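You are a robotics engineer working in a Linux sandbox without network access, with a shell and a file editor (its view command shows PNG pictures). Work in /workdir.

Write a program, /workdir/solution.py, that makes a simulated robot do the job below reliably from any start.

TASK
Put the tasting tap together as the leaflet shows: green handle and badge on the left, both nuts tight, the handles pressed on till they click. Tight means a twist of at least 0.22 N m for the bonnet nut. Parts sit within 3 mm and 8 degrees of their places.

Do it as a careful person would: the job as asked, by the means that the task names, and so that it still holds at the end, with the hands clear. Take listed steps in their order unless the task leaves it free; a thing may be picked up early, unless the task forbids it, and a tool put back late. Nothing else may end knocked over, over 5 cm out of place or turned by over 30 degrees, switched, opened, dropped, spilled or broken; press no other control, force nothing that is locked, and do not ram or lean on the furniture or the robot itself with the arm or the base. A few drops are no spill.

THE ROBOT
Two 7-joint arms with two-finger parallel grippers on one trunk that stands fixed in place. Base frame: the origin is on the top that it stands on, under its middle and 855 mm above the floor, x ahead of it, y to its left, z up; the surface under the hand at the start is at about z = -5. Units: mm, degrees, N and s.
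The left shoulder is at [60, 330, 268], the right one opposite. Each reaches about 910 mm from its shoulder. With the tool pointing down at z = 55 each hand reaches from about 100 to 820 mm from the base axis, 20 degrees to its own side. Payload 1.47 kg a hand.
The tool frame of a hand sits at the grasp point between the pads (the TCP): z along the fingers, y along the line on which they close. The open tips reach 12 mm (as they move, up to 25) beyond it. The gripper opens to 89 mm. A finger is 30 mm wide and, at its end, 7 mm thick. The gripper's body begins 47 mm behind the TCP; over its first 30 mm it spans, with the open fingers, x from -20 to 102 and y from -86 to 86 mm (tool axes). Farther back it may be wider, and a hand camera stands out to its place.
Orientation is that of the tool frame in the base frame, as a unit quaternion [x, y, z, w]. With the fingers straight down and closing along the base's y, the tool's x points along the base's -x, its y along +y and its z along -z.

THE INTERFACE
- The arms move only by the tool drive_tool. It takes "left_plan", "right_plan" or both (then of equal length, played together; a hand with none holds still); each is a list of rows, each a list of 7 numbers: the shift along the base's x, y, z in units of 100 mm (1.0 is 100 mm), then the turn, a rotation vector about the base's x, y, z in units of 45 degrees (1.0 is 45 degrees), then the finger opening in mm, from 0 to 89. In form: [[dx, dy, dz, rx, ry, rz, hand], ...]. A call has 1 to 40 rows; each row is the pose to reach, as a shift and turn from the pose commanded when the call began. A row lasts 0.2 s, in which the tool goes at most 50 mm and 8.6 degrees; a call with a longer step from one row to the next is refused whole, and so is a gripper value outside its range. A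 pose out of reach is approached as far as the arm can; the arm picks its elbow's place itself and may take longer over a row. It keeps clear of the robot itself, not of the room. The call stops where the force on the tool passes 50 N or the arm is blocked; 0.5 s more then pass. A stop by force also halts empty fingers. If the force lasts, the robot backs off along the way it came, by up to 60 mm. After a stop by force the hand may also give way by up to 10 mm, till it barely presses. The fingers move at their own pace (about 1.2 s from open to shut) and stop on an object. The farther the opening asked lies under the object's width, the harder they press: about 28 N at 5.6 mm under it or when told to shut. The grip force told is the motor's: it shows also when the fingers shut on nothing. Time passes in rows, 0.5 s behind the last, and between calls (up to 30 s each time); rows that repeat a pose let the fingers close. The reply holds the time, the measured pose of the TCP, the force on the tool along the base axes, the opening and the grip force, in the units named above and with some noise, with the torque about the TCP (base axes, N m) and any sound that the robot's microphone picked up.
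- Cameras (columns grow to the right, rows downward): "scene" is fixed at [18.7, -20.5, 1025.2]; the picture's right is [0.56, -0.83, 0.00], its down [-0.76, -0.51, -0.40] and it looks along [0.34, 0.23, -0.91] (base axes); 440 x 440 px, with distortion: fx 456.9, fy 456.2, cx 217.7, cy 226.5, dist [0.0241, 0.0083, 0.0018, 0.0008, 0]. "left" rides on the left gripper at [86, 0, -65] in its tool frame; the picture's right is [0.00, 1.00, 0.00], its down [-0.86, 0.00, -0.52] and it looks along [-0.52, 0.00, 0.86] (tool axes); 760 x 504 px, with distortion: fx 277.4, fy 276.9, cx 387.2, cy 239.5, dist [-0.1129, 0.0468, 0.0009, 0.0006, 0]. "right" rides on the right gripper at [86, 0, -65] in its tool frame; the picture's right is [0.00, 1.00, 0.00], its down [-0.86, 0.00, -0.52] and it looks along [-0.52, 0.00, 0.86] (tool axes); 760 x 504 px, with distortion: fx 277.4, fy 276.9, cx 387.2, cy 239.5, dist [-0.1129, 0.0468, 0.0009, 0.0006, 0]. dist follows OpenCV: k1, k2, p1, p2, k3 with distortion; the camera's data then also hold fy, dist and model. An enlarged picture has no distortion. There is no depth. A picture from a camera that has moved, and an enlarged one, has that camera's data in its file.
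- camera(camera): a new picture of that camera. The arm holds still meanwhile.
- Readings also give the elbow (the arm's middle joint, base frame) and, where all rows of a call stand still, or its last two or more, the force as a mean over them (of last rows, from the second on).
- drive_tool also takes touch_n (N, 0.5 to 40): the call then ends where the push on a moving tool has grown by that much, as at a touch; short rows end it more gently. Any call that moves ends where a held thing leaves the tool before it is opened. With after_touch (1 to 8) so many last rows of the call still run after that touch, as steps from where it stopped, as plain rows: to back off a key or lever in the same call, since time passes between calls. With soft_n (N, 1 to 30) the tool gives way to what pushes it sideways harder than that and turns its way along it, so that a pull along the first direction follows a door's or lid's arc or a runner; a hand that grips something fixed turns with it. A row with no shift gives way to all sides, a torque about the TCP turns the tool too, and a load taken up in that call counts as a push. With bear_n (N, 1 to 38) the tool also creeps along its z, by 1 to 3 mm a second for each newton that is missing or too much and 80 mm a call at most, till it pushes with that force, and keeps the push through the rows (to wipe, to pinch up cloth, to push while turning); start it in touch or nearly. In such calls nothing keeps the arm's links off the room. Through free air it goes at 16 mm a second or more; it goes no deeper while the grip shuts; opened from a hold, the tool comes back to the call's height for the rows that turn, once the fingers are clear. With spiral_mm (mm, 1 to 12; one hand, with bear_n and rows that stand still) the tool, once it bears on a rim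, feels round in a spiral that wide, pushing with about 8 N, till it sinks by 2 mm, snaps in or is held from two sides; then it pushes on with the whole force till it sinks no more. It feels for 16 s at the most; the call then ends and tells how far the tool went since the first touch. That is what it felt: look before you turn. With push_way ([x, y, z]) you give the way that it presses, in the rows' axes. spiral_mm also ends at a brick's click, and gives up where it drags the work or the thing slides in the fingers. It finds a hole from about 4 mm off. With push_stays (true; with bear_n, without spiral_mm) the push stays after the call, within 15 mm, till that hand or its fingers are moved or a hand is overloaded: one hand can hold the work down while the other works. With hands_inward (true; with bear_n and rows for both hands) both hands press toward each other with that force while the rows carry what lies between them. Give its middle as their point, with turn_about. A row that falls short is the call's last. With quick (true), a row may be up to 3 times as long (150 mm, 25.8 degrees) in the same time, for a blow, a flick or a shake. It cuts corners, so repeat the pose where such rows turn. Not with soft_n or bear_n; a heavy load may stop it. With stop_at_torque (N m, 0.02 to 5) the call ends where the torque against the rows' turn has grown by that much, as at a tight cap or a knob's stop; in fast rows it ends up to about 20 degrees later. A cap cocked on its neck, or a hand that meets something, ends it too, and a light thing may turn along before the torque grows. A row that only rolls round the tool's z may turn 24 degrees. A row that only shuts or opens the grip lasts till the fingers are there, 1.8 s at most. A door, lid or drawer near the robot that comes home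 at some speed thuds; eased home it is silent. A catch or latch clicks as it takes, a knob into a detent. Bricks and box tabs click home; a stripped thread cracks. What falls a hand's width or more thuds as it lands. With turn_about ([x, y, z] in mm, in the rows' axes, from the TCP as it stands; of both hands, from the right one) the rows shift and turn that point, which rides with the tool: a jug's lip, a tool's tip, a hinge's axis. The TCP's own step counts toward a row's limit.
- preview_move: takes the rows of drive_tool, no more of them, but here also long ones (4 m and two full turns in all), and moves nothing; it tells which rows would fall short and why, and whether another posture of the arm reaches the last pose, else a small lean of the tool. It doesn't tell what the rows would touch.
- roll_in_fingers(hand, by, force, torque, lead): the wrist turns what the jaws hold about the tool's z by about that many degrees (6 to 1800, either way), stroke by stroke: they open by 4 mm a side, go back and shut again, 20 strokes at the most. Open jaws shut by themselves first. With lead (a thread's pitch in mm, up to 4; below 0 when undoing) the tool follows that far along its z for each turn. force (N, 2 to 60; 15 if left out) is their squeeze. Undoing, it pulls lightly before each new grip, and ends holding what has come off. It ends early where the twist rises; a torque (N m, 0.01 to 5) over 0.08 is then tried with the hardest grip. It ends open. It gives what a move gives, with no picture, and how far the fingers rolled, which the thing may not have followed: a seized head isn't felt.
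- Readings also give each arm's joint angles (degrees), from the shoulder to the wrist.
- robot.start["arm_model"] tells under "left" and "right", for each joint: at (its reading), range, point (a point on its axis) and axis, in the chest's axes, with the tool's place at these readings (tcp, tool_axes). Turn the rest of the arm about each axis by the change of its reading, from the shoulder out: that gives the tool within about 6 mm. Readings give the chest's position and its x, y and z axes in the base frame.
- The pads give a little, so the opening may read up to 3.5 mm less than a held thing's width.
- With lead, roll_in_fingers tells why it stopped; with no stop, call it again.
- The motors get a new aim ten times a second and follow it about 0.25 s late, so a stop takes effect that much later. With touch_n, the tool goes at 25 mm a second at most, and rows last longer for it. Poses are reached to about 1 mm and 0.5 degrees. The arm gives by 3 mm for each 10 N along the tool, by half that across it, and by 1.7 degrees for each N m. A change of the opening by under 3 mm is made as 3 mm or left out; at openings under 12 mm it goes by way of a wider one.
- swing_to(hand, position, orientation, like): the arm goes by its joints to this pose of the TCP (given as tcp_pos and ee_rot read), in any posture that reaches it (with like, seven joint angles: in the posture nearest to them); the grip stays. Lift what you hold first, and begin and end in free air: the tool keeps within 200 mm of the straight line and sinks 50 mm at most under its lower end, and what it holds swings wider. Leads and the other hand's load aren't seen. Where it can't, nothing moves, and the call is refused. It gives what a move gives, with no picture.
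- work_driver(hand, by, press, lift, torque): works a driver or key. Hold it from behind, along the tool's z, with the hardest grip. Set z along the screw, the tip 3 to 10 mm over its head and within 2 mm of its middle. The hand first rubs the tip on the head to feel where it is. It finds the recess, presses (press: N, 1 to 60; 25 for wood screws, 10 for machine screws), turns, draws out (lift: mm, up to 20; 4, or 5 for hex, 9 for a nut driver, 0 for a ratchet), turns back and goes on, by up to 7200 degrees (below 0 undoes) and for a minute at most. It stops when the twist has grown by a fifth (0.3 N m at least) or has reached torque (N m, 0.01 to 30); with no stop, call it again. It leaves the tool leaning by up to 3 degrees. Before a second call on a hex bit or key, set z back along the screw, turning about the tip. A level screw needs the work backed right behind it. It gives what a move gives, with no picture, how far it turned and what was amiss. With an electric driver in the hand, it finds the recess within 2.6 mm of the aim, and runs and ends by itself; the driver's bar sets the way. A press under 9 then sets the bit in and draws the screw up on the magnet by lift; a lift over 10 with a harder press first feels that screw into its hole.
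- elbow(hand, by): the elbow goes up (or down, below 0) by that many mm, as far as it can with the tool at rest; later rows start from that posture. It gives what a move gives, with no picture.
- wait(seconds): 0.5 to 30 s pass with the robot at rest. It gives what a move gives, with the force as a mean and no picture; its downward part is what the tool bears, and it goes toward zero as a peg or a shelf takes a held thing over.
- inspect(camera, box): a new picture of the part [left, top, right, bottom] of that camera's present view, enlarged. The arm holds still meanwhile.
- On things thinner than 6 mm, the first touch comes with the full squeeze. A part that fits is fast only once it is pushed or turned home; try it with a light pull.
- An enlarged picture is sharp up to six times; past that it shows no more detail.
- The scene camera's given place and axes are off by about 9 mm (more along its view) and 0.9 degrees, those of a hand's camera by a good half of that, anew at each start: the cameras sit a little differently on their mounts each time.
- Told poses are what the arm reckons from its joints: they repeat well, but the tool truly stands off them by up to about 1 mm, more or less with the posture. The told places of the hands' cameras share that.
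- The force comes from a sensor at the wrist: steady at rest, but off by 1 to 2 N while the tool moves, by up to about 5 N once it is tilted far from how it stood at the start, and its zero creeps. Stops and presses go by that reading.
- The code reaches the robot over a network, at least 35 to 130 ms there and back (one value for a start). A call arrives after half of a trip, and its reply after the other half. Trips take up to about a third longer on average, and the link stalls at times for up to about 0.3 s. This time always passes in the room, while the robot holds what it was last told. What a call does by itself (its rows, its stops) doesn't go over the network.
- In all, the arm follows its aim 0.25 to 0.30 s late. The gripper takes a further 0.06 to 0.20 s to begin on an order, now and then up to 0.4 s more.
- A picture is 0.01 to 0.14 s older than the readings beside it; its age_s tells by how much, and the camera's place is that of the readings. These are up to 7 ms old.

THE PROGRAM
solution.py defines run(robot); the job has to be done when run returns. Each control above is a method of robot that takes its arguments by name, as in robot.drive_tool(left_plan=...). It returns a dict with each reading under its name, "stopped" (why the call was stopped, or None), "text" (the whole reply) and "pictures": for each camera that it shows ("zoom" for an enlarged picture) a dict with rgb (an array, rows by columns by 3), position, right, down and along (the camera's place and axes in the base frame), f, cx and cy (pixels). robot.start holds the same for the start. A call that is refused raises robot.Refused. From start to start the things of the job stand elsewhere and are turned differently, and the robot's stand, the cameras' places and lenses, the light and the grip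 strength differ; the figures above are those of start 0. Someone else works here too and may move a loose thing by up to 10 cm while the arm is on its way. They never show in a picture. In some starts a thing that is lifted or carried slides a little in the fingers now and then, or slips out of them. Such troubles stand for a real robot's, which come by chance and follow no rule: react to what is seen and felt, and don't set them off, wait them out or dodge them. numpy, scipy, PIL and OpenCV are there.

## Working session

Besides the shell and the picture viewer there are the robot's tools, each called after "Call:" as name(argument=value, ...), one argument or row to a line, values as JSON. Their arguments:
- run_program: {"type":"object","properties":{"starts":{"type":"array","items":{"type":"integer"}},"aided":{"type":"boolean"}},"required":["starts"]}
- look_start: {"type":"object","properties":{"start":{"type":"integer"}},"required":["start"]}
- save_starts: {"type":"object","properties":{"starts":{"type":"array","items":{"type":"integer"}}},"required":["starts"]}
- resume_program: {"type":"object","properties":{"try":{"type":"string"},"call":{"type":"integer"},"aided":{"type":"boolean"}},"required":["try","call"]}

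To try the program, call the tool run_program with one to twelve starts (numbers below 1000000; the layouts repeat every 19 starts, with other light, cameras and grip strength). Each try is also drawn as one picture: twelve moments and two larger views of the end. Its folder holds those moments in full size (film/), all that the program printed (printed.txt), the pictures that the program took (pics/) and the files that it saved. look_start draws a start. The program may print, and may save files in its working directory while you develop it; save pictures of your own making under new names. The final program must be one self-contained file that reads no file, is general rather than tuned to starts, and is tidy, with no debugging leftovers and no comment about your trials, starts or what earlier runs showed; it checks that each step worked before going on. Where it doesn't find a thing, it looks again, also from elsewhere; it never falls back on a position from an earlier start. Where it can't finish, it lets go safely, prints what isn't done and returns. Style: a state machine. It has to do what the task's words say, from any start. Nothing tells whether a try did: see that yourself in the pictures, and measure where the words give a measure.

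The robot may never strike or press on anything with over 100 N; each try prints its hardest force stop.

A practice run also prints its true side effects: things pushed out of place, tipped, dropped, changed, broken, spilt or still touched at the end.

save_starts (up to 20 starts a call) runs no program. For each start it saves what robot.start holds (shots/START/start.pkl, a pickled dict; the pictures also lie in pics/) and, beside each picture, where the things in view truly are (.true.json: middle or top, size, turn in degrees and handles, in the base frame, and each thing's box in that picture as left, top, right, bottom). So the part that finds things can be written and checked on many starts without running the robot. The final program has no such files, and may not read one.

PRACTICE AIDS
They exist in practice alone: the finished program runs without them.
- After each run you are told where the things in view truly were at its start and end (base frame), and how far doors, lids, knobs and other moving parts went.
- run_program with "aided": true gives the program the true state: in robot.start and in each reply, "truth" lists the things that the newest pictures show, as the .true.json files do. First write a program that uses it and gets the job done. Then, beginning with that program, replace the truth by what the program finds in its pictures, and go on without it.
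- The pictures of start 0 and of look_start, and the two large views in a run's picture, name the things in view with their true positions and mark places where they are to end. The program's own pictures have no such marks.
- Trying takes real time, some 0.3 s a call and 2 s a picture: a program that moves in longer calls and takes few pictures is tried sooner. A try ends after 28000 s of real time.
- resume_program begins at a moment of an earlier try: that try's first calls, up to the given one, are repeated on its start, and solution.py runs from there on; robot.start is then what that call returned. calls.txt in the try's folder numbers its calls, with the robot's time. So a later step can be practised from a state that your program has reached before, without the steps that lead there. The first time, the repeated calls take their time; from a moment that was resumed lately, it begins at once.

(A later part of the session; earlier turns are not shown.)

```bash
    def other(self, arm):
        return self.arms["left" if arm.side == "right" else "right"]

    def assembly(self, arm, but=None):
        """Balls that cover what sits on top of the tower, but for that on one tap."""
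        balls = [moved(step.seat, step.shape.balls) for step in self.done if step.shape is not GRID and (but is None or step.tap != but)]
        return moved(arm.tower, np.concatenate(balls + [moved(TAPS[side] @ shift(z=COLLAR_Z), COLLAR.balls) for side in TAPS if side != but]))

    def planner(self, part=None, tap=None, arm=None):
        """A planner that avoids everything but the given part with its holder, and what is on the given tap."""
        arm = arm or self.arm
        holders = moved(arm.tower, HOLDER_BALLS)
        if part is not None and angle(part.pose[:3, 2], UP) < 10:
            holders = holders[np.linalg.norm(holders[:, :2] - part.pose[:2, 3], axis=1) > 6]
        loose = [other.balls for other in self.loose if other is not part]
        return Planner(arm, self.other(arm), np.concatenate([holders, self.assembly(arm, tap), *loose]), self.troubles)

    def look_out(self, index):
        """Takes the arm at work to one of the places from which it sees its half of the board. It parks at the first."""
        arm, (x, y, spin) = self.arm, LOOKOUTS[index]
        pose = arm.tower @ shift(x, arm.sign * y - 15, 400) @ turn(z=arm.sign * spin) @ turn(x=180)
        if np.linalg.norm(step_between(arm.tool, pose)) > 3:
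            self.planner().go([[pose]], arm.opening)

    def use(self, arm):
        if arm is not self.arm:
            self.look_out(0)
            self.arm = arm

    def ways_to_take(self, arm, parts):
        """The ways in which an arm can take one of the parts to its seat, and those in which it can only move it."""
        step, direct, others = self.step, [], []
        for room, part in product((20, 9), parts):
            if not direct or direct[0].cost > 7:
                takes = self.planner(part, arm=arm).takes(part, step.handling, room)
                direct += self.planner(part, step.tap, arm).transfers(takes, arm.tower @ step.seat, step.handling)
                others += takes[:12:3]
                direct.sort(key=lambda take: take.cost)
        return direct, sorted(others, key=lambda take: take.cost)

    def load(self, grip):
        """Balls that cover the part, in the frame of the tool that holds it."""
        return moved(inv(grip), self.step.shape.balls)

    def measure_grip(self):
        """Finds how the part sits in the fingers."""
        arm = self.arm
        arm.settle()
        fit = arm.measure(self.step.shape, arm.tool @ inv(self.grip), (0.5, 0.4, 0.5, 0.2, 0.2, 0.2), (3, 0.5, 4, 1, 1.5, 1),
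                          (5, 1, 6, 4, 12, 4), pivot=arm.tool @ shift(z=18))
        if fit.edges < 0.45 or arm.width < 3:
            raise Trouble(f"the {self.step.name} isn't seen in the fingers")
        self.grip = inv(fit.pose) @ arm.tool

    def measure_seat(self):
        """The seat's pose, as the camera sees it from where the hand is."""
        seat = self.arm.tower @ self.step.seat
        if self.step.landmark is not None:
            shape, height = self.step.landmark
            fit = self.arm.measure(shape, seat @ shift(z=height), (0.8, 0.8, 0.15, 0, 0, 0))
            if fit.edges > 0.5 and np.linalg.norm(place(fit.pose) - along(seat, height)) < 2.5:
                return fit.pose @ shift(z=-height)
        return seat

    def feel_in(self, goal, enough):
        """Lowers the held part gently till the tool is at goal, giving way to what guides it. Tells whether it got there."""
        arm, idle, aside = self.arm, self.arm.force, np.zeros(3)
        for _ in range(4):
            before = arm.tool[2, 3]
            arm.line(shift(*aside) @ shift(z=-1.5) @ goal, 2, touch=5)
            if arm.tool[2, 3] - goal[2, 3] < enough or arm.tool[2, 3] > before - 0.5:
                break
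            aside += 0.2 * (arm.force - idle) * [1, 1, 0]
        if arm.tool[2, 3] - goal[2, 3] > enough and self.troubles and not self.step.handling.squeeze:
            arm.bear(10, spiral_mm=3)
        return arm.tool[2, 3] - goal[2, 3] < enough

    def let_go(self, way_out):
        self.arm.grip(min(self.arm.width + 14, 89))
        self.holding = False
        for pose in way_out:
            self.arm.line(pose, 15)

    def resting_places(self):
        """Where the held part could be put for a new grip: its free holders, and the roomiest spots of the board."""
        arm, shape, balls = self.arm, self.step.shape, self.planner().balls
        places = [Part(shape, arm.tower @ shift(*spot), Search.IN_HOLDER) for spot in HOLDERS.get(shape, ()) if shape.middle > TALL]
        places = [part for part in places if all(ball_gap(part.balls, other.balls) > 0 for other in self.loose)]
        spots = np.array(list(product(range(-120, 101, 20), arm.sign * np.arange(140, 301, 20), [0])))
        for (tilt, height, _), way in product([rest for rest in shape.rests if rest[1] < TALL and rest[0] < 100], range(0, 360, 30)):
            poses = twist(np.c_[spots + [0, 0, height], 0 * spots]) @ shape.resting(tilt, way)
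            outline = apply(poses, shape.extent)
            flat = (within(outline, BOARD, -15) & ~within(outline, BASE, 5) & (outline[..., 0] < RAIL - 5)).all(1)
            room = np.where(flat, ball_gap(moved(arm.tower @ poses, shape.balls), balls), 0)
            places += [Part(shape, arm.tower @ poses[i], Search.LYING) for i in np.argsort(-np.minimum(room, 45) - spots[:, 0] / 50)[:9:4]
                       if room[i] > 6]
        return places

    # The states

    def survey(self):
        """Finds the board, and takes both hands to its ends."""
        views = [View(self.robot.camera(camera="scene")["pictures"]["scene"])] + [arm.camera() for arm in self.arms.values()]
        tower, score = find_board(views)
        if score < 0.15:
            self.arm.line(shift(x=-20) @ self.arm.aim @ turn(z=10))
            raise Trouble("the work board isn't seen")
        for self.arm in self.arms.values():
            self.arm.tower, self.arm.opening = tower, 40.0
            beyond = max(self.arm.sign * (inv(tower) @ self.arm.tool)[1, 3] - 240, 0)
            self.arm.line(shift(*(-self.arm.sign * beyond * tower[:3, 1])) @ self.arm.aim)
            self.look_out(0)
        tower, _ = find_board(views[1:] + [arm.camera() for arm in self.arms.values()])
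        for arm in self.arms.values():
            arm.tower = tower
        self.first_views = {}
        return State.CALIBRATE

    def calibrate(self):
        """Measures the tower and the camera's mount and looks round, with one arm after the other."""
        self.use(next(arm for arm in self.arms.values() if arm not in self.first_views))
        arm, calibration = self.arm, Calibration(self.arm)
        for spin, roll, pitch in ((170, 0, 0), (100, -35, 0), (10, -10, -25), (60, 20, -10), (140, -10, -30), (50, -20, 20), (90, 0, 0)):
            poses = [[arm.tower @ shift(-30, 0, 192) @ turn(arm.sign * roll * share, pitch * share) @ turn(z=arm.sign * spin + more)
                      @ turn(x=180) @ shift(z=-95)] for share in (1, 0.7, 0.4, 0) for more in (0, -15, 15)]
            self.planner().go(poses, arm.opening, np.repeat([0, 2, 4, 6], 3))
            calibration.look()
            if len(calibration.looks) >= 5 and calibration.error < 2:
                break
        else:
            raise Trouble(f"the {arm.side} camera doesn't see the taps well")
        views = {}
        for index in reversed(range(len(LOOKOUTS))):
            self.look_out(index)
            views[index] = arm.camera()
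        self.first_views[arm] = views
        return State.FIND if len(self.first_views) == 2 else State.CALIBRATE

    def find(self):
        """Looks for all loose parts, from one lookout after the other till the wanted one is among them."""
        wanted, shapes = self.step.shape, [step.shape for step in self.todo]
        first = self.arms["left" if wanted in LEFT_PARTS else "right"]
        for index, arm in product(np.roll(range(len(LOOKOUTS)), -(self.troubles // 3)), (first, self.other(first))):
            self.use(arm)
            self.look_out(index)
            search = Search(arm, arm.camera(), self.first_views[arm][index], np.r_[moved(arm.tower, np.r_[TOWER, BOTTLES]), self.assembly(arm)])
            for shape in sorted(dict.fromkeys(shapes), key=lambda shape: PLAINNESS.index(shape.colour)):
                if shape is wanted or (shape in LEFT_PARTS) == (arm.side == "left"):
                    remembered = [part for part in self.loose if part.shape is shape and shape is not wanted]
                    self.loose = [part for part in self.loose if part.shape is not shape]
                    self.loose += distinct(search.parts(shape, shapes.count(shape)) + remembered)[:shapes.count(shape)]
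            if any(part.shape is wanted for part in self.loose):
                return State.APPROACH
        self.offered = True
        raise Trouble(f"the {self.step.name} isn't found")

    def approach(self):
        """Takes the open hand over a part, with a grip that suits the seat or else one that gets the part elsewhere."""
        parts, spare = [part for part in self.loose if part.shape is self.step.shape], []
        sign = np.sign(np.mean([(inv(self.arm.tower) @ part.pose)[1, 3] for part in parts]))
        for arm in sorted(self.arms.values(), key=lambda arm: -sign * arm.sign) + [None]:
            takes, others = self.ways_to_take(arm, parts) if arm else (spare, [])
            spare = spare + others
            for take in takes[:12]:
                if arm is None or self.planner(take.part, arm=arm).route(take.q, take.then, take.hold.width, self.load(take.grip)):
                    self.use(take.arm)
                    self.arm.grip(take.opening)
                    if self.planner().travel(take.q):
                        self.take = take
                        return State.GRASP
        raise Trouble(f"the {self.step.name} is out of reach")

    def grasp(self):
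        """Measures the part from close by and once more on the way down, takes it and lifts it."""
        step, arm, take, part = self.step, self.arm, self.take, self.take.part
        for stage in (1, 3):
            fit, planned = arm.measure(part.shape, part.pose, (*part.sigma[:3], 0.1, 0.1, 0.1), part.sigma), part.pose
            if not fit.good:
                raise Trouble(f"the {step.name} is no longer where it was")
            part.pose, way = fit.pose, way_down(fit.pose @ take.grip)
            if np.linalg.norm(step_between(planned @ take.grip, way[-1])) > 7:
                self.troubles += 1
                return State.APPROACH
            arm.line(way[stage], 4, touch=5)
            if np.linalg.norm(place(arm.tool) - place(way[stage])) > 3:
                raise Trouble(f"something is in the way of the {step.name}")
        arm.grip(step.handling.squeeze)
        if not 0.6 * take.hold.width < arm.width < take.hold.width + 5:
            self.let_go(way[:1])
            raise Trouble(f"the fingers missed the {step.name}")
        self.holding, self.grip = True, inv(fit.pose) @ arm.tool
        self.loose.remove(part)
        if arm.line(way[1], 6) or arm.line(way[0]):
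            raise Trouble(f"the {step.name} didn't come along")
        return State.CARRY

    def carry(self):
        """Takes the part to the start of its way in, if the grip allows that."""
        step, arm = self.step, self.arm
        self.measure_grip()
        grips = step.handling.alike(self.grip)
        paths = np.array([way_in(arm.tower @ step.seat, step.handling, grip) for grip in grips])
        choices = self.planner(tap=step.tap).choices(paths, [arm.width + 14]) if self.take.hold.seats else []
        for _, index, q in sorted(choices, key=lambda choice: choice[0] + apart(arm.q, choice[2]))[:12]:
            self.grip = grips[index]
            if self.planner().travel(q, self.load(self.grip)):
                return State.INSERT
        self.troubles += 1
        return State.SET_DOWN

    def insert(self):
        """Lines the part up with its seat by sight, feels it in and lets go."""
        step, arm, handling = self.step, self.arm, self.step.handling
        self.offered, arm.sounds = True, ""
        seat = self.measure_seat()
        self.measure_grip()
        way = [seat @ shift(*mark) @ self.grip for mark in handling.way_in]
        if any(arm.line(pose, 4, touch=5) for pose in way):
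            raise Trouble(f"the {step.name} met something on its way in")
        if not self.feel_in(seat @ shift(z=handling.proud) @ self.grip, handling.enough):
            raise Trouble(f"the {step.name} doesn't go in")
        self.let_go(way[::-1])
        return State.CHECK

    def check(self):
        """Looks whether the part is on its seat, if need be from other sides too, and whether it is still to be fastened."""
        step, arm, proud = self.step, self.arm, self.step.handling.proud
        seat = arm.tower @ step.seat
        for spin in (None, 170, 90):
            if spin is not None:
                over = arm.tower @ shift(step.seat[0, 3], step.seat[1, 3], max(step.seat[2, 3] + 150, 310))
                self.planner().go([[over @ turn(z=arm.sign * spin + more) @ turn(x=180)] for more in (0, -20, 20)], arm.opening)
            fit = arm.measure(step.shown, seat @ shift(z=0 if self.fastened else proud), (1, 1, 1, 1, 1, 2), (1, 1, 5, 2, 2, 2))
            x, y, height = apply(inv(seat) @ fit.pose, [step.shown.middle * UP])[0] - step.shown.middle * UP
            if fit.good and np.hypot(x, y) < 3 and -3 < height < proud + 3 and angle(fit.pose[:3, 2], UP) < 8:
                break
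        else:
            self.offered = self.fastened = False
            raise Trouble(f"the {step.name} isn't on its seat")
        if proud and not (self.fastened and height < 3):
            self.troubles += self.fastened
            return State.TIGHTEN if step.shape is NUT else State.PRESS
        self.done.append(self.todo.pop(0))
        self.begin_step()
        return State.FIND if self.todo else State.FINISH

    def tighten(self):
        """Screws the nut down till the wrist feels the torque."""
        arm = self.arm
        arm.grip(52)
        nut = arm.tower @ self.step.seat @ shift(z=self.step.handling.proud)
        above, *_, hold = self.planner(tap=self.step.tap).go(
            [[nut @ turn(z=spin + roll) @ shift(z=z) @ turn(x=180) for z, roll in ((95, 0), (28, -65), (28, 65), (28, 0))]
             for spin in ALL_ROUND], arm.opening)
        fit = arm.measure(NUT, nut, (0.7, 0.7, 0.3, 0, 0, 0), (0.7, 0.7, 4, 0, 0, 0))
        if not fit.good or arm.line(fit.pose @ inv(nut) @ hold, 5, touch=6):
            raise Trouble(f"the fingers don't get round the {self.step.name}")
        for _ in range(4):
            stopped = arm.read(self.robot.roll_in_fingers(hand=arm.side, by=1260, force=15, torque=NUT_TORQUE, lead=THREAD_PITCH))
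            if stopped or arm.tool[2, 3] < hold[2, 3] - 12:
                break
        arm.aim, arm.opening = arm.tool, arm.width
        arm.lift(above[2, 3] - arm.tool[2, 3])
        if "torque asked for" not in str(stopped):
            raise Trouble(f"the {self.step.name} didn't come tight ({stopped})")
        self.fastened = True
        return State.CHECK

    def press(self):
        """Presses the handle down with the shut fingers, harder and harder till it clicks."""
        arm = self.arm
        top = arm.tower @ self.step.seat @ shift(z=85 + fingertip(0))
        arm.lift(40)
        above, touch = self.planner(tap=self.step.tap).go(
            [[top @ turn(z=spin) @ shift(z=z) @ turn(x=180) for z in (30, -5)] for spin in ALL_ROUND], arm.opening)
        arm.grip(0)
        arm.line(touch, 2, touch=4)
        for force in (22, 30, 38, 38):
            arm.bear(force)
            arm.drive([(0, 0, -0.5 * min(self.troubles, 4), 0, 0, 0)] * 2)
            if "snap" in arm.sounds or "click" in arm.sounds:
                self.fastened = True
                break
        arm.lift(55)
        arm.aim = arm.tool
        arm.grip(40)
        if not self.fastened:
            raise Trouble(f"the {self.step.name} didn't click")
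        return State.CHECK

    def set_down(self):
        """Puts the part down, if possible where it can be taken with a grip that suits its seat."""
        arm, options = self.arm, []
        for rest in self.resting_places():
            grips = self.step.handling.alike(self.grip)
            slopes = angle((rest.pose @ grips)[:, :3, 2], -UP)
            grips = grips[slopes < slopes.min() + 3][:None if rest.sigma == Search.IN_HOLDER else 1]
            paths = np.array([way_down(shift(z=drop) @ rest.pose @ grip) for drop in (0, 4, 10) for grip in grips])
            choices = self.planner(rest).choices(paths, [arm.width, min(arm.width + 14, 89)], np.repeat([0, 2, 5], len(grips)))
            options += [(cost + apart(arm.q, q) + angle(rest.pose[:3, 2], UP) / 60, rest, paths[i], q) for cost, i, q in choices[:1]]
        options.sort(key=lambda option: option[0])
        useful = (option for option in options[:24:2] if self.ways_to_take(arm, [option[1]])[0])
        for _, rest, way, q in chain(useful, options[:8]):
            if self.planner().travel(q, self.load(self.grip)):
                if not self.feel_in(way[-1], 4 if rest.sigma == Search.IN_HOLDER else 15):
                    raise Trouble(f"the {self.step.name} can't be put down here")
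                self.let_go(way[:1])
                return State.FIND
        raise Trouble(f"there is no place to put the {self.step.name} down")

    def recover(self):
        """Backs off, and goes on from what the hand holds."""
        arm, squeeze = self.arm, self.step.handling.squeeze
        arm.aim = arm.tool
        if len(self.first_views) < 2:
            return State.SURVEY
        self.planner(self.take and self.take.part, self.step.tap).back_off()
        self.holding = self.holding and arm.width > max(squeeze + 0.3, 2)
        if self.holding:
            return State.SET_DOWN if self.troubles % 4 == 0 or self.troubles >= self.PATIENCE else State.CARRY
        arm.grip(max(arm.opening, 40))
        return State.CHECK if self.offered else State.FIND

    def finish(self):
        """Takes the hands clear and tells what is left."""
        try:
            self.look_out(0)
        except (Trouble, self.robot.Refused) as trouble:
            print(f"FINISH: {trouble}")
        print("Not done: " + ", ".join(step.name for step in self.todo) if self.todo else "The tap is assembled.")
        return State.DONE


def run(robot):
    Job(robot).run()
''')
exec(open('/workdir/dev/sub.py').read())
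sub('p0_geom.py','from itertools import product','from itertools import chain, product')
sub('p6_job.py','class State(Enum):','LOOKOUTS = [(20, 265, 90), (30, 200, 10), (-40, 110, 165)]      # x, y and the camera\'s heading; mirrored for the right arm\n\n\nclass State(Enum):')
sub('p1_kit.py',"THREAD_PITCH, NUT","LEFT_PARTS = (GRID, LEVER, RING)        # laid out on the left of the tower\nTHREAD_PITCH, NUT")
sub('/workdir/dev/fake.py',"lambda s,arm,view,known:","lambda s,arm,view,before,known:")
sub('/workdir/dev/fake.py',"pw=next(t for t in leaflet() if t.shape is p[0]).handling.width","pw=D.job.take.hold.width if D.job.take else 0")
sub('/workdir/dev/fake.py',"along(a.tool,20),0][None],moved(p[1],p[0].balls))<6","along(a.tool,fingertip(pw)-4),0][None],moved(p[1],p[0].balls))<9 and p[0] is D.job.step.shape")
E
grep -n "chain" src/*.py | grep -v "\.chain\|Chain" | head; python - <<'E'
# poses of nuts and handles per layout, from what the finder measured
exec(open('/workdir/dev/ev.py').read())
for s in (20,21,22,26,27,29,30,31,34,37,9):
    print(s%19,sorted({(e[2]['shape'],rel(e[2]['tower'],e[2]['pose']),round(e[2]['edges'],2)) for e in events(s) if e[0]=='fit' and e[2]['shape'][:6]=='HANDLE' and e[2]['edges']>.55 and e[2]['pose'][2,2]<.5}))
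E
```

```text
src/p0_geom.py:9:from itertools import chain, product
src/p6_job.py:360:        for _, rest, way, q in chain(useful, options[:8]):
1 [('HANDLE_green', '(20.1,-267.5,7.7 tilt 86.4@-163)', np.float64(0.73))]
2 [('HANDLE_green', '(60.5,-274.6,8.3 tilt 86.7@136)', np.float64(0.71))]
3 [('HANDLE_green', '(-55.3,-280.1,9.2 tilt 87.2@-13)', np.float64(0.65))]
7 [('HANDLE_green', '(22.7,-295.0,9.9 tilt 87.2@155)', np.float64(0.81)), ('HANDLE_white', '(2.0,-108.5,11.6 tilt 85.6@-74)', np.float64(0.65))]
8 [('HANDLE_green', '(12.9,-229.2,8.9 tilt 86.7@-85)', np.float64(0.7))]
10 [('HANDLE_green', '(7.5,-313.3,4.6 tilt 84.3@124)', np.float64(0.78)), ('HANDLE_white', '(-34.8,-108.2,12.2 tilt 86.2@-84)', np.float64(0.69))]
11 [('HANDLE_green', '(78.3,-394.7,-0.1 tilt 78.6@116)', np.float64(0.73))]
12 []
15 [('HANDLE_green', '(102.4,-401.9,-1.2 tilt 88.3@-165)', np.float64(0.81))]
18 [('HANDLE_green', '(29.8,-345.2,10.3 tilt 87.8@33)', np.float64(0.74))]
9 []
```

```bash
cd /workdir && wc -l src/*.py && cat build.sh && ls dev
```

```text
  161 src/p0_geom.py
  185 src/p1_kit.py
  192 src/p2_vision.py
  176 src/p3_arm.py
  241 src/p4_plan.py
  164 src/p5_find.py
  392 src/p6_job.py
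 1511 total
#!/bin/sh
# build.sh            -> final program;  build.sh dbg [extra.py] -> with logging shim
cd /workdir
cat src/p*.py > solution.py
if [ "$1" = dbg ]; then cat dev/shim.py >> solution.py; [ -n "$2" ] && cat dev/$2 >> solution.py; fi
python -m py_compile solution.py && wc -l solution.py
aid.py
ba0.py
base0.py
base1.py
dim.py
ev.py
exp_head.py
fake.py
fakeall.sh
ft.py
k2.py
k3.py
k4.py
kin.py
kin_only.py
lc.sh
lg.sh
m0.npy
me1.py
pt.py
ptall.sh
room.py
sc.py
shim.py
slips.py
sub.py
vis0.py
vt.py
x_collect.py
```

```bash
cd /workdir && cat src/p0_geom.py src/p1_kit.py
```

```text
"""Assembles the tasting tap: drip grid, levers, seal rings, bonnet nuts, badges, handles.

Parts are found by their colour and measured by fitting their outlines to enlarged pictures of the
hand cameras. Grasps and arm postures are chosen with a model of the arms and of the work place.
Poses are 4 x 4 matrices in the base frame; units are mm, degrees and newtons.
"""
from dataclasses import dataclass, field, replace
from enum import Enum, auto
from itertools import chain, product

import cv2
import numpy as np
from scipy.optimize import least_squares
from scipy.spatial.transform import Rotation

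# ---------------------------------------------------------------- geometry

EYE = np.eye(4)
UP = np.array([0.0, 0.0, 1.0])


def twist(v):
    """Pose(s) from a shift and a rotation vector."""
    v = np.asarray(v, float)
    m = np.tile(EYE, v.shape[:-1] + (1, 1))
    turns = Rotation.from_rotvec(v[..., 3:].reshape(-1, 3), degrees=True)
    m[..., :3, :3] = turns.as_matrix().reshape(v.shape[:-1] + (3, 3))
    m[..., :3, 3] = v[..., :3]
    return m


def shift(x=0.0, y=0.0, z=0.0):
    return twist([x, y, z, 0, 0, 0])


def turn(x=0.0, y=0.0, z=0.0):
    return twist([0, 0, 0, x, y, z])


def inv(m):
    return np.linalg.inv(m)


def place(m):
    return m[..., :3, 3]


def apply(m, points):
    return np.asarray(points, float) @ np.swapaxes(m[..., :3, :3], -1, -2) + m[..., None, :3, 3]


def along(m, z):
    """The point at height z on a pose's own axis."""
    return place(m) + z * m[..., :3, 2]


def unit(v):
    return v / np.maximum(np.linalg.norm(v, axis=-1, keepdims=True), 1e-9)


def wrap(degrees):
    return (degrees + 180) % 360 - 180


def heading(v):
    return np.degrees(np.arctan2(v[..., 1], v[..., 0]))


def angle(a, b):
    return np.degrees(np.arccos(np.clip(np.sum(a * b, -1), -1, 1)))


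def step_between(a, b):
    """Shift and rotation vector, in the base's axes, that lead from pose a to pose b."""
    return np.r_[place(b) - place(a), Rotation.from_matrix(b[:3, :3] @ a[:3, :3].T).as_rotvec(degrees=True)]


def stepped(m, step):
    out = turn(*step[3:]) @ m
    out[:3, 3] = place(m) + step[:3]
    return out


def spread(a, b, spacing, least=2):
    """Evenly spaced points from a to b."""
    return np.linspace(a, b, max(least, int(np.linalg.norm(np.subtract(b, a)) / spacing) + 2))


class Lathe:
    """A turned body: its outline as (radius, z) pairs, its sharp rims and the radius of its bore."""

    def __init__(self, outline, rims, bore=0.0, at=EYE):
        self.outline, self.rims, self.bore, self.at = np.array(outline, float), rims, bore, at

    def edges(self, eye):
        """Points on the rims and on the silhouette seen from eye, and the edges' directions there."""
        eye = apply(inv(self.at), [eye])[0]
        points, ways = [], []
        for r, z in self.rims:
            a = np.linspace(0, 2 * np.pi, int(24 + 2 * r), endpoint=False)
            points.append(np.c_[r * np.cos(a), r * np.sin(a), np.full_like(a, z)])
            ways.append(np.c_[-np.sin(a), np.cos(a), 0 * a])
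        for (r0, z0), (r1, z1) in zip(self.outline, self.outline[1:]):
            cos = (r0 + (r1 - r0) / (z1 - z0) * (eye[2] - z0)) / max(np.hypot(*eye[:2]), 1e-6)
            for side in (-1, 1) if abs(cos) < 0.95 else ():
                a = np.arctan2(eye[1], eye[0]) + side * np.arccos(cos)
                ends = np.array([[r * np.cos(a), r * np.sin(a), z] for r, z in ((r0, z0), (r1, z1))])
                points.append(spread(*ends, 2.5, 10 if z1 - z0 > 5 else 4)[1:-1])
                ways.append(np.tile(unit(ends[1] - ends[0]), (len(points[-1]), 1)))
        return apply(self.at, np.concatenate(points)), np.concatenate(ways) @ self.at[:3, :3].T

    def hides(self, points, eye):
        points, eye = apply(inv(self.at), points), apply(inv(self.at), [eye])
        p = points[:, None] + unit(eye - points)[:, None] * np.geomspace(0.4, 90, 30)[:, None]
        r = np.hypot(p[..., 0], p[..., 1])
        outer = np.interp(p[..., 2], self.outline[:, 1], self.outline[:, 0], left=0, right=0)
        return ((r < outer - 0.1) & (r > self.bore - 0.1)).any(1)


class Block:
    """A box between two corners."""

    def __init__(self, low, high):
        self.low, self.high = np.minimum(low, high).astype(float), np.maximum(low, high).astype(float)

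    def sides(self):
        corners = list(product(*zip(self.low, self.high)))
        return sorted({(a, b) for a in corners for b in corners if a < b and sum(np.not_equal(a, b)) == 1})

    def edges(self, eye):
        rows = [spread(a, b, 6, 8)[1:-1] for a, b in self.sides()]
        return np.concatenate(rows), np.concatenate([np.tile(unit(r[1] - r[0]), (len(r), 1)) for r in rows])

    def hides(self, points, eye):
        way = unit(eye - points) + 1e-9
        a, b = (self.low - points) / way, (self.high - points) / way
        return np.maximum(a, b).min(1) > np.maximum(np.minimum(a, b).max(1), 0) + 0.2

    def dots(self, spacing):
        return np.unique(np.concatenate([spread(a, b, spacing) for a, b in self.sides()]), axis=0)


def fingertip(width):
    """How far the finger tips reach beyond the TCP at an opening."""
    return np.sqrt(55 ** 2 - ((width - 18) / 2) ** 2) - 30


def fingers(width):
    """Pads, finger backs and knuckles in the tool frame."""
    tip, y = fingertip(width), width / 2
    knuckle = np.interp(width, [0, 30, 89], [55, 70, 86])
    return [Block((-x, side * y0, z0), (x, side * y1, z1)) for side in (-1, 1) for x, y0, y1, z0, z1 in (
        (15, y, y + 7, tip - 10, tip), (15, y, y + 14, tip - 42, tip - 10),
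        (18, y + 6, y + 30, tip - 60, tip - 36), (18, y + 20, knuckle, -85, tip - 55))]


PALM = Block((-20, -53, -165), (26, 53, -47))
HAND = [PALM, Block((-59, -22, -130), (-20, 22, -86)), Block((76, -15, -106), (114, 15, -66)), Block((26, -8, -140), (80, 8, -98))]
HAND_BALLS = np.array([(0, 0, -10, 60), (0, 0, -75, 90), (0, 0, -135, 65), (90, 0, -90, 35)], float)


# ---------------------------------------------------------------- the kit
# The tower's frame has its origin on the board under the tower, x away from the robot and y to the left.

@dataclass(eq=False)
class Shape:
    """What a thing looks like. Its frame has its foot at the origin and z along its axis."""
    colour: str
    bodies: list
    core: np.ndarray                                # points that show its colour from any side
    balls: np.ndarray                               # (x, y, z, radius), covering it
    rests: list = field(default_factory=list)       # ways it can lie: (tilt, height of its core, headings)
    perches: list = field(default_factory=list)     # the same for where it hangs over an edge

    def __post_init__(self):
        self.balls = np.array(self.balls, float)
        self.middle = self.core[:, 2].mean()
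        self.extent = np.concatenate([body.edges(np.array([0.0, 0.0, 1e4]))[0] for body in self.bodies])

    def resting(self, tilt, way):
        """The pose with the core's middle at the origin and the axis tilted toward a heading."""
        return turn(z=way) @ turn(y=tilt) @ shift(z=-self.middle)


@dataclass(eq=False)
class Part:
    """A loose part, and by how much it may differ from this pose."""
    shape: Shape
    pose: np.ndarray
    sigma: tuple

    @property
    def middle(self):
        return along(self.pose, self.shape.middle)

    @property
    def balls(self):
        return moved(self.pose, self.shape.balls)


def hoops(*circles):
    a = np.arange(8) * np.pi / 4
    return np.concatenate([np.c_[r * np.cos(a), r * np.sin(a), np.full(8, z)] for r, z in circles])


def rod(a, b, radius, spacing=1.1):
    centres = spread(a, b, spacing * radius)
    return np.c_[centres, np.full(len(centres), radius)]


def moved(pose, balls):
    centres = apply(pose, balls[:, :3])
    return np.concatenate([centres, np.broadcast_to(balls[:, 3:], centres.shape[:-1] + (1,))], -1)


def handle_shape(colour):
    body = Lathe([(8.85, 0), (8.9, 18.2), (13.45, 70), (13.35, 77.7), (8.87, 83.8)], [(8.85, 0), (8.9, 18.2), (8.87, 83.8)])
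    return Shape(colour, [body], hoops((7, 24), (8, 40), (10, 56), (11.5, 72), (8, 82)),
                 [(0, 0, z, r) for z, r in ((5, 10), (17, 10), (30, 11), (44, 12.5), (58, 13.5), (73, 15))],
                 [(0, 55, [0]), (86, 12, range(0, 360, 10))])


def badge_shape(colour):
    face = shift(z=40.4) @ turn(y=90)
    disc = Lathe([(22.7, -4), (23.4, -3), (23.4, 3), (22.7, 4)], [(22.9, -4), (22.9, 4)], at=face)
    return Shape(colour, [disc, Block((-3, -8, 0), (3, 8, 19))], apply(face, hoops((21.5, -2), (19, 2))),
                 np.c_[np.r_[apply(face, hoops((17, 0))), [(0, 0, 40), (0, 0, 8)]], np.full(10, 8)],
                 [(0, 40, range(-90, 90, 15)), (90, 4, range(0, 360, 30))])


SLATS = np.linspace(-80.5, 80.5, 15)
COLLAR = Shape("brass", [Lathe([(10.9, 0), (10.9, 16)], [(10.9, 16), (8.15, 16)], 8.3)], hoops((9.6, 16), (9.6, 12)), [(0, 0, 7, 13)])
COLLARS = Shape("brass", [Lathe([(10.9, 0), (10.9, 16)], [(10.9, 16), (8.15, 16)], 8.3, shift(y=y)) for y in (-57.5, 57.5)],
                np.concatenate([COLLAR.core + [0, y, 0] for y in (-57.5, 57.5)]), [])
GRID = Shape("black", [Block((-37, y - 3, 10), (37, y + 3, 10)) for y in SLATS[[0, 1, -2, -1]]] + [Block((-15, -4, 10), (15, 4, 30))],
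             np.array(list(product((-32, 0, 32), SLATS, [10]))),
             list(product((-27, -9, 9, 27), np.linspace(-74, 74, 9), [5], [12])) + [(0, 0, 18, 16)], [(0, 10, range(-90, 90, 10))])
LEVER = Shape("steel", [Lathe([(4.5, 0), (6.27, 1.5), (6.27, 29.8), (3.94, 31.9), (3.94, 71.5), (2.6, 74.9)],
                              [(6.27, 1.5), (6.27, 29.8), (3.94, 31.9), (2.6, 74.9)])],
              hoops((5.3, 31), (2, 45), (2, 60), (2, 75)), np.r_[rod((0, 0, 5), (0, 0, 28), 7.5), rod((0, 0, 36), (0, 0, 71), 5)],
              [(0, 53, [0]), (90, 6.5, range(0, 360, 10))])
STEM = Shape("steel", [Lathe([(3.94, 32), (3.94, 71.5), (2.6, 74.9)], [(2.6, 74.9)])], hoops((2, 45), (2, 60), (2, 75)), [])
SLOT = Shape("steel", [Block((-x, -y, 14), (x, y, 14)) for x, y in ((7.05, 12.25), (4.85, 9.85))], hoops((6, 14)), [])
RING = Shape("red", [Lathe([(9.73, 0), (9.73, 6)], [(9.73, 0), (9.73, 6), (5.27, 6)], 5.4)], hoops((8.5, 6), (7, 6), (8.5, 2)),
             [(0, 0, 1, 10.5)], [(0, 4.7, [0])])
NUT = Shape("brass", [Lathe([(17.1, 0), (17.1, 20)], [(17.1, 0), (17.1, 20), (4.57, 20), (11.5, 0)], 4.7)], hoops((15, 20), (8, 20), (15, 6)),
            [(0, 0, 8, 19)], [(0, 15.3, [0]), (90, 17.3, range(0, 360, 15)), (180, 4.7, [0])],
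            [(25, 20, [a]) for a in (90, 180, 270)])
HANDLES = {colour: handle_shape(colour) for colour in ("green", "white")}
BADGES = {colour: badge_shape(colour) for colour in ("green", "white")}

TAPS = {"left": shift(-30, 57.5), "right": shift(-30, -57.5)}
SLOTS = {"left": shift(60, 27, 190), "right": shift(60, -27, 190)}
COLOURS = {"left": "green", "right": "white"}
TRAY = shift(-55.5, 0, 12)
COLLAR_Z, LEVER_Z, RING_Z, NUT_Z, HANDLE_Z = 176, 160, 192, 182, 217
BOARD = (-165, -340), (155, 340)
BASE = (-100, -100), (100, 100)
RAIL = 140
CUPS, RING_PEGS = [(-10, 190, 0), (-10, 280, 0)], [(-95, 190, 12), (-95, 280, 12)]
RACKS, HANDLE_PEGS = [(90, -170, 0), (90, -255, 0)], [(-10, -170, 0), (-10, -255, 0)]
HOLDERS = {LEVER: CUPS, RING: RING_PEGS, **dict.fromkeys(BADGES.values(), RACKS), **dict.fromkeys(HANDLES.values(), HANDLE_PEGS)}
HOLDER_BALLS = np.array([(x, y, z, r) for spots, z, r in ((CUPS, 8, 16), (RING_PEGS, 8, 10), (RACKS, 8, 15), (HANDLE_PEGS, 8, 6), (HANDLE_PEGS, 18, 6))
                         for x, y, _ in spots], float)
LEFT_PARTS = (GRID, LEVER, RING)        # laid out on the left of the tower
THREAD_PITCH, NUT_TORQUE = 2.0, 0.32
TALL = 25       # a part with its core higher than this stands only upright, and safely only in a holder
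ALL_ROUND = tuple(range(0, 360, 15))


@dataclass(eq=False)
class Hold:
    """A way to hold a part: the tool's pose in the part's frame, the width between the pads and a cost."""
    grip: np.ndarray
    width: float
    cost: float
    seats: bool = True      # whether the part can be put in like this


def holds(width, leans, *pads, spin=0):
    """Holds across a part's axis, leaning either way. Each of pads gives the height on the part at which they
    touch, how far that lies from the finger tips and from their middle line, and a cost."""
    return [Hold(turn(z=spin) @ shift(z=height) @ turn(x=180) @ turn(y=lean) @ shift(-aside, 0, bite - fingertip(width)),
                 width, cost + abs(lean) / 25)
            for height, bite, offset, cost in pads for aside in {offset, -offset} for lean in {*leans, *(-a for a in leans)}]


@dataclass(eq=False)
class Handling:
    """How a kind of part is taken and put in."""
    holds: list
    spins: tuple            # turns about its axis that leave it as it is
    way_in: list            # places that it passes on its way to the seat, from the seat
    enough: float = 2.0     # how far above its resting place it may be let go
    proud: float = 0.0      # how far above its seat it rests till it is fastened
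    squeeze: float = 0.0    # the opening asked for while it is held

    def alike(self, grip):
        """The grips that can't be told from this one."""
        return np.array([turn(z=spin) @ grip for spin in self.spins])


TAKE_GRID = Handling(holds(8, (12, 16), (24, 6, 13, 0)) + holds(8, (6,), (24, 9, 19, 1)) + holds(8, (0,), (24, 10, 23, 2.5)),
                     (0, 180), [(-44, 0, 80), (0, 0, 50)], enough=3)
TAKE_LEVER = Handling(holds(8, (0, 15, 30), (62, 12, 0, 0)) + holds(8, (45, 55), (50, 4, 12, 0)) + holds(8, (90,), (49, 3.5, 0, 0)),
                      ALL_ROUND, [(0, 0, 56)], enough=4)
TAKE_RING = Handling(holds(19, (0, 10, 20, 30, 38), (3, 5, 0, 0), (3, 2, 0, 0.5), (3, 1.5, 11, 1.5), (3, 0.5, 12, 2)),
                     ALL_ROUND, [(0, 0, 60)], enough=12, squeeze=18)
TAKE_NUT = Handling(holds(34.5, (0, 12, 24, 45), (13, 9, 0, 0), (15, 5, 0, 0.4), (12, 9, 6, 0.6))
                    + holds(34.5, (45, 60, 90, 120, 135), (10, 6, 9, 0.5)), ALL_ROUND, [(0, 0, 66)], proud=6)
TAKE_BADGE = Handling(holds(8, (0, 12, 24), (50, 14, 0, 0), spin=90) + holds(47, (60, 75, 90), (40.4, 2, 12, 3)), (0, 180), [(0, 0, 36)])
TAKE_HANDLE = Handling(holds(26.5, (0, 12, 24), (72, 20, 0, 0)) + holds(26.5, (45, 58, 72), (72, 7, 8, 0), (55, 5, 9, 1.5))
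                       + holds(26.5, (86,), *((z, 8, 0, abs(z - 70) / 20) for z in (81, 72, 62, 50, 38)))
                       + [replace(hold, seats=False) for hold in holds(22, (86, 116), (30, 5, 0, 0), (12, 5, 0, 1), (30, 4, 10, 0))]
                       + [Hold(shift(z=42) @ turn(x=side) @ shift(aside, 0, 3 - fingertip(84)), 84, 6, False)
                          for side in (-90, 90) for aside in (-10, 0, 10)],
                       ALL_ROUND, [(0, 0, 36)], enough=4, proud=1)


@dataclass(eq=False)
class Step:
    name: str
    shape: Shape
    handling: Handling
    seat: np.ndarray        # where the part ends, in the tower's frame
    landmark: tuple = None  # the shape that shows where the seat is, and its height over the seat
    tap: str = None

    @property
    def shown(self):
        """What is seen of the part on its seat."""
        return STEM if self.shape is LEVER else self.shape


def leaflet():
    """The steps in the leaflet's order."""
    steps = [Step("drip grid", GRID, TAKE_GRID, TRAY)]
    for name, shape, handling, z, below, below_z in (("lever", LEVER, TAKE_LEVER, LEVER_Z, COLLAR, COLLAR_Z),
                                                     ("seal ring", RING, TAKE_RING, RING_Z, COLLAR, COLLAR_Z),
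                                                     ("bonnet nut", NUT, TAKE_NUT, NUT_Z, RING, RING_Z)):
        steps += [Step(f"{side} {name}", shape, handling, TAPS[side] @ shift(z=z), (below, below_z - z), side) for side in TAPS]
    steps += [Step(f"{colour} badge", BADGES[colour], TAKE_BADGE, SLOTS[side], (SLOT, 0)) for side, colour in COLOURS.items()]
    return steps + [Step(f"{colour} handle", HANDLES[colour], TAKE_HANDLE, TAPS[side] @ shift(z=HANDLE_Z), (NUT, NUT_Z - HANDLE_Z), side)
                    for side, colour in COLOURS.items()]
```

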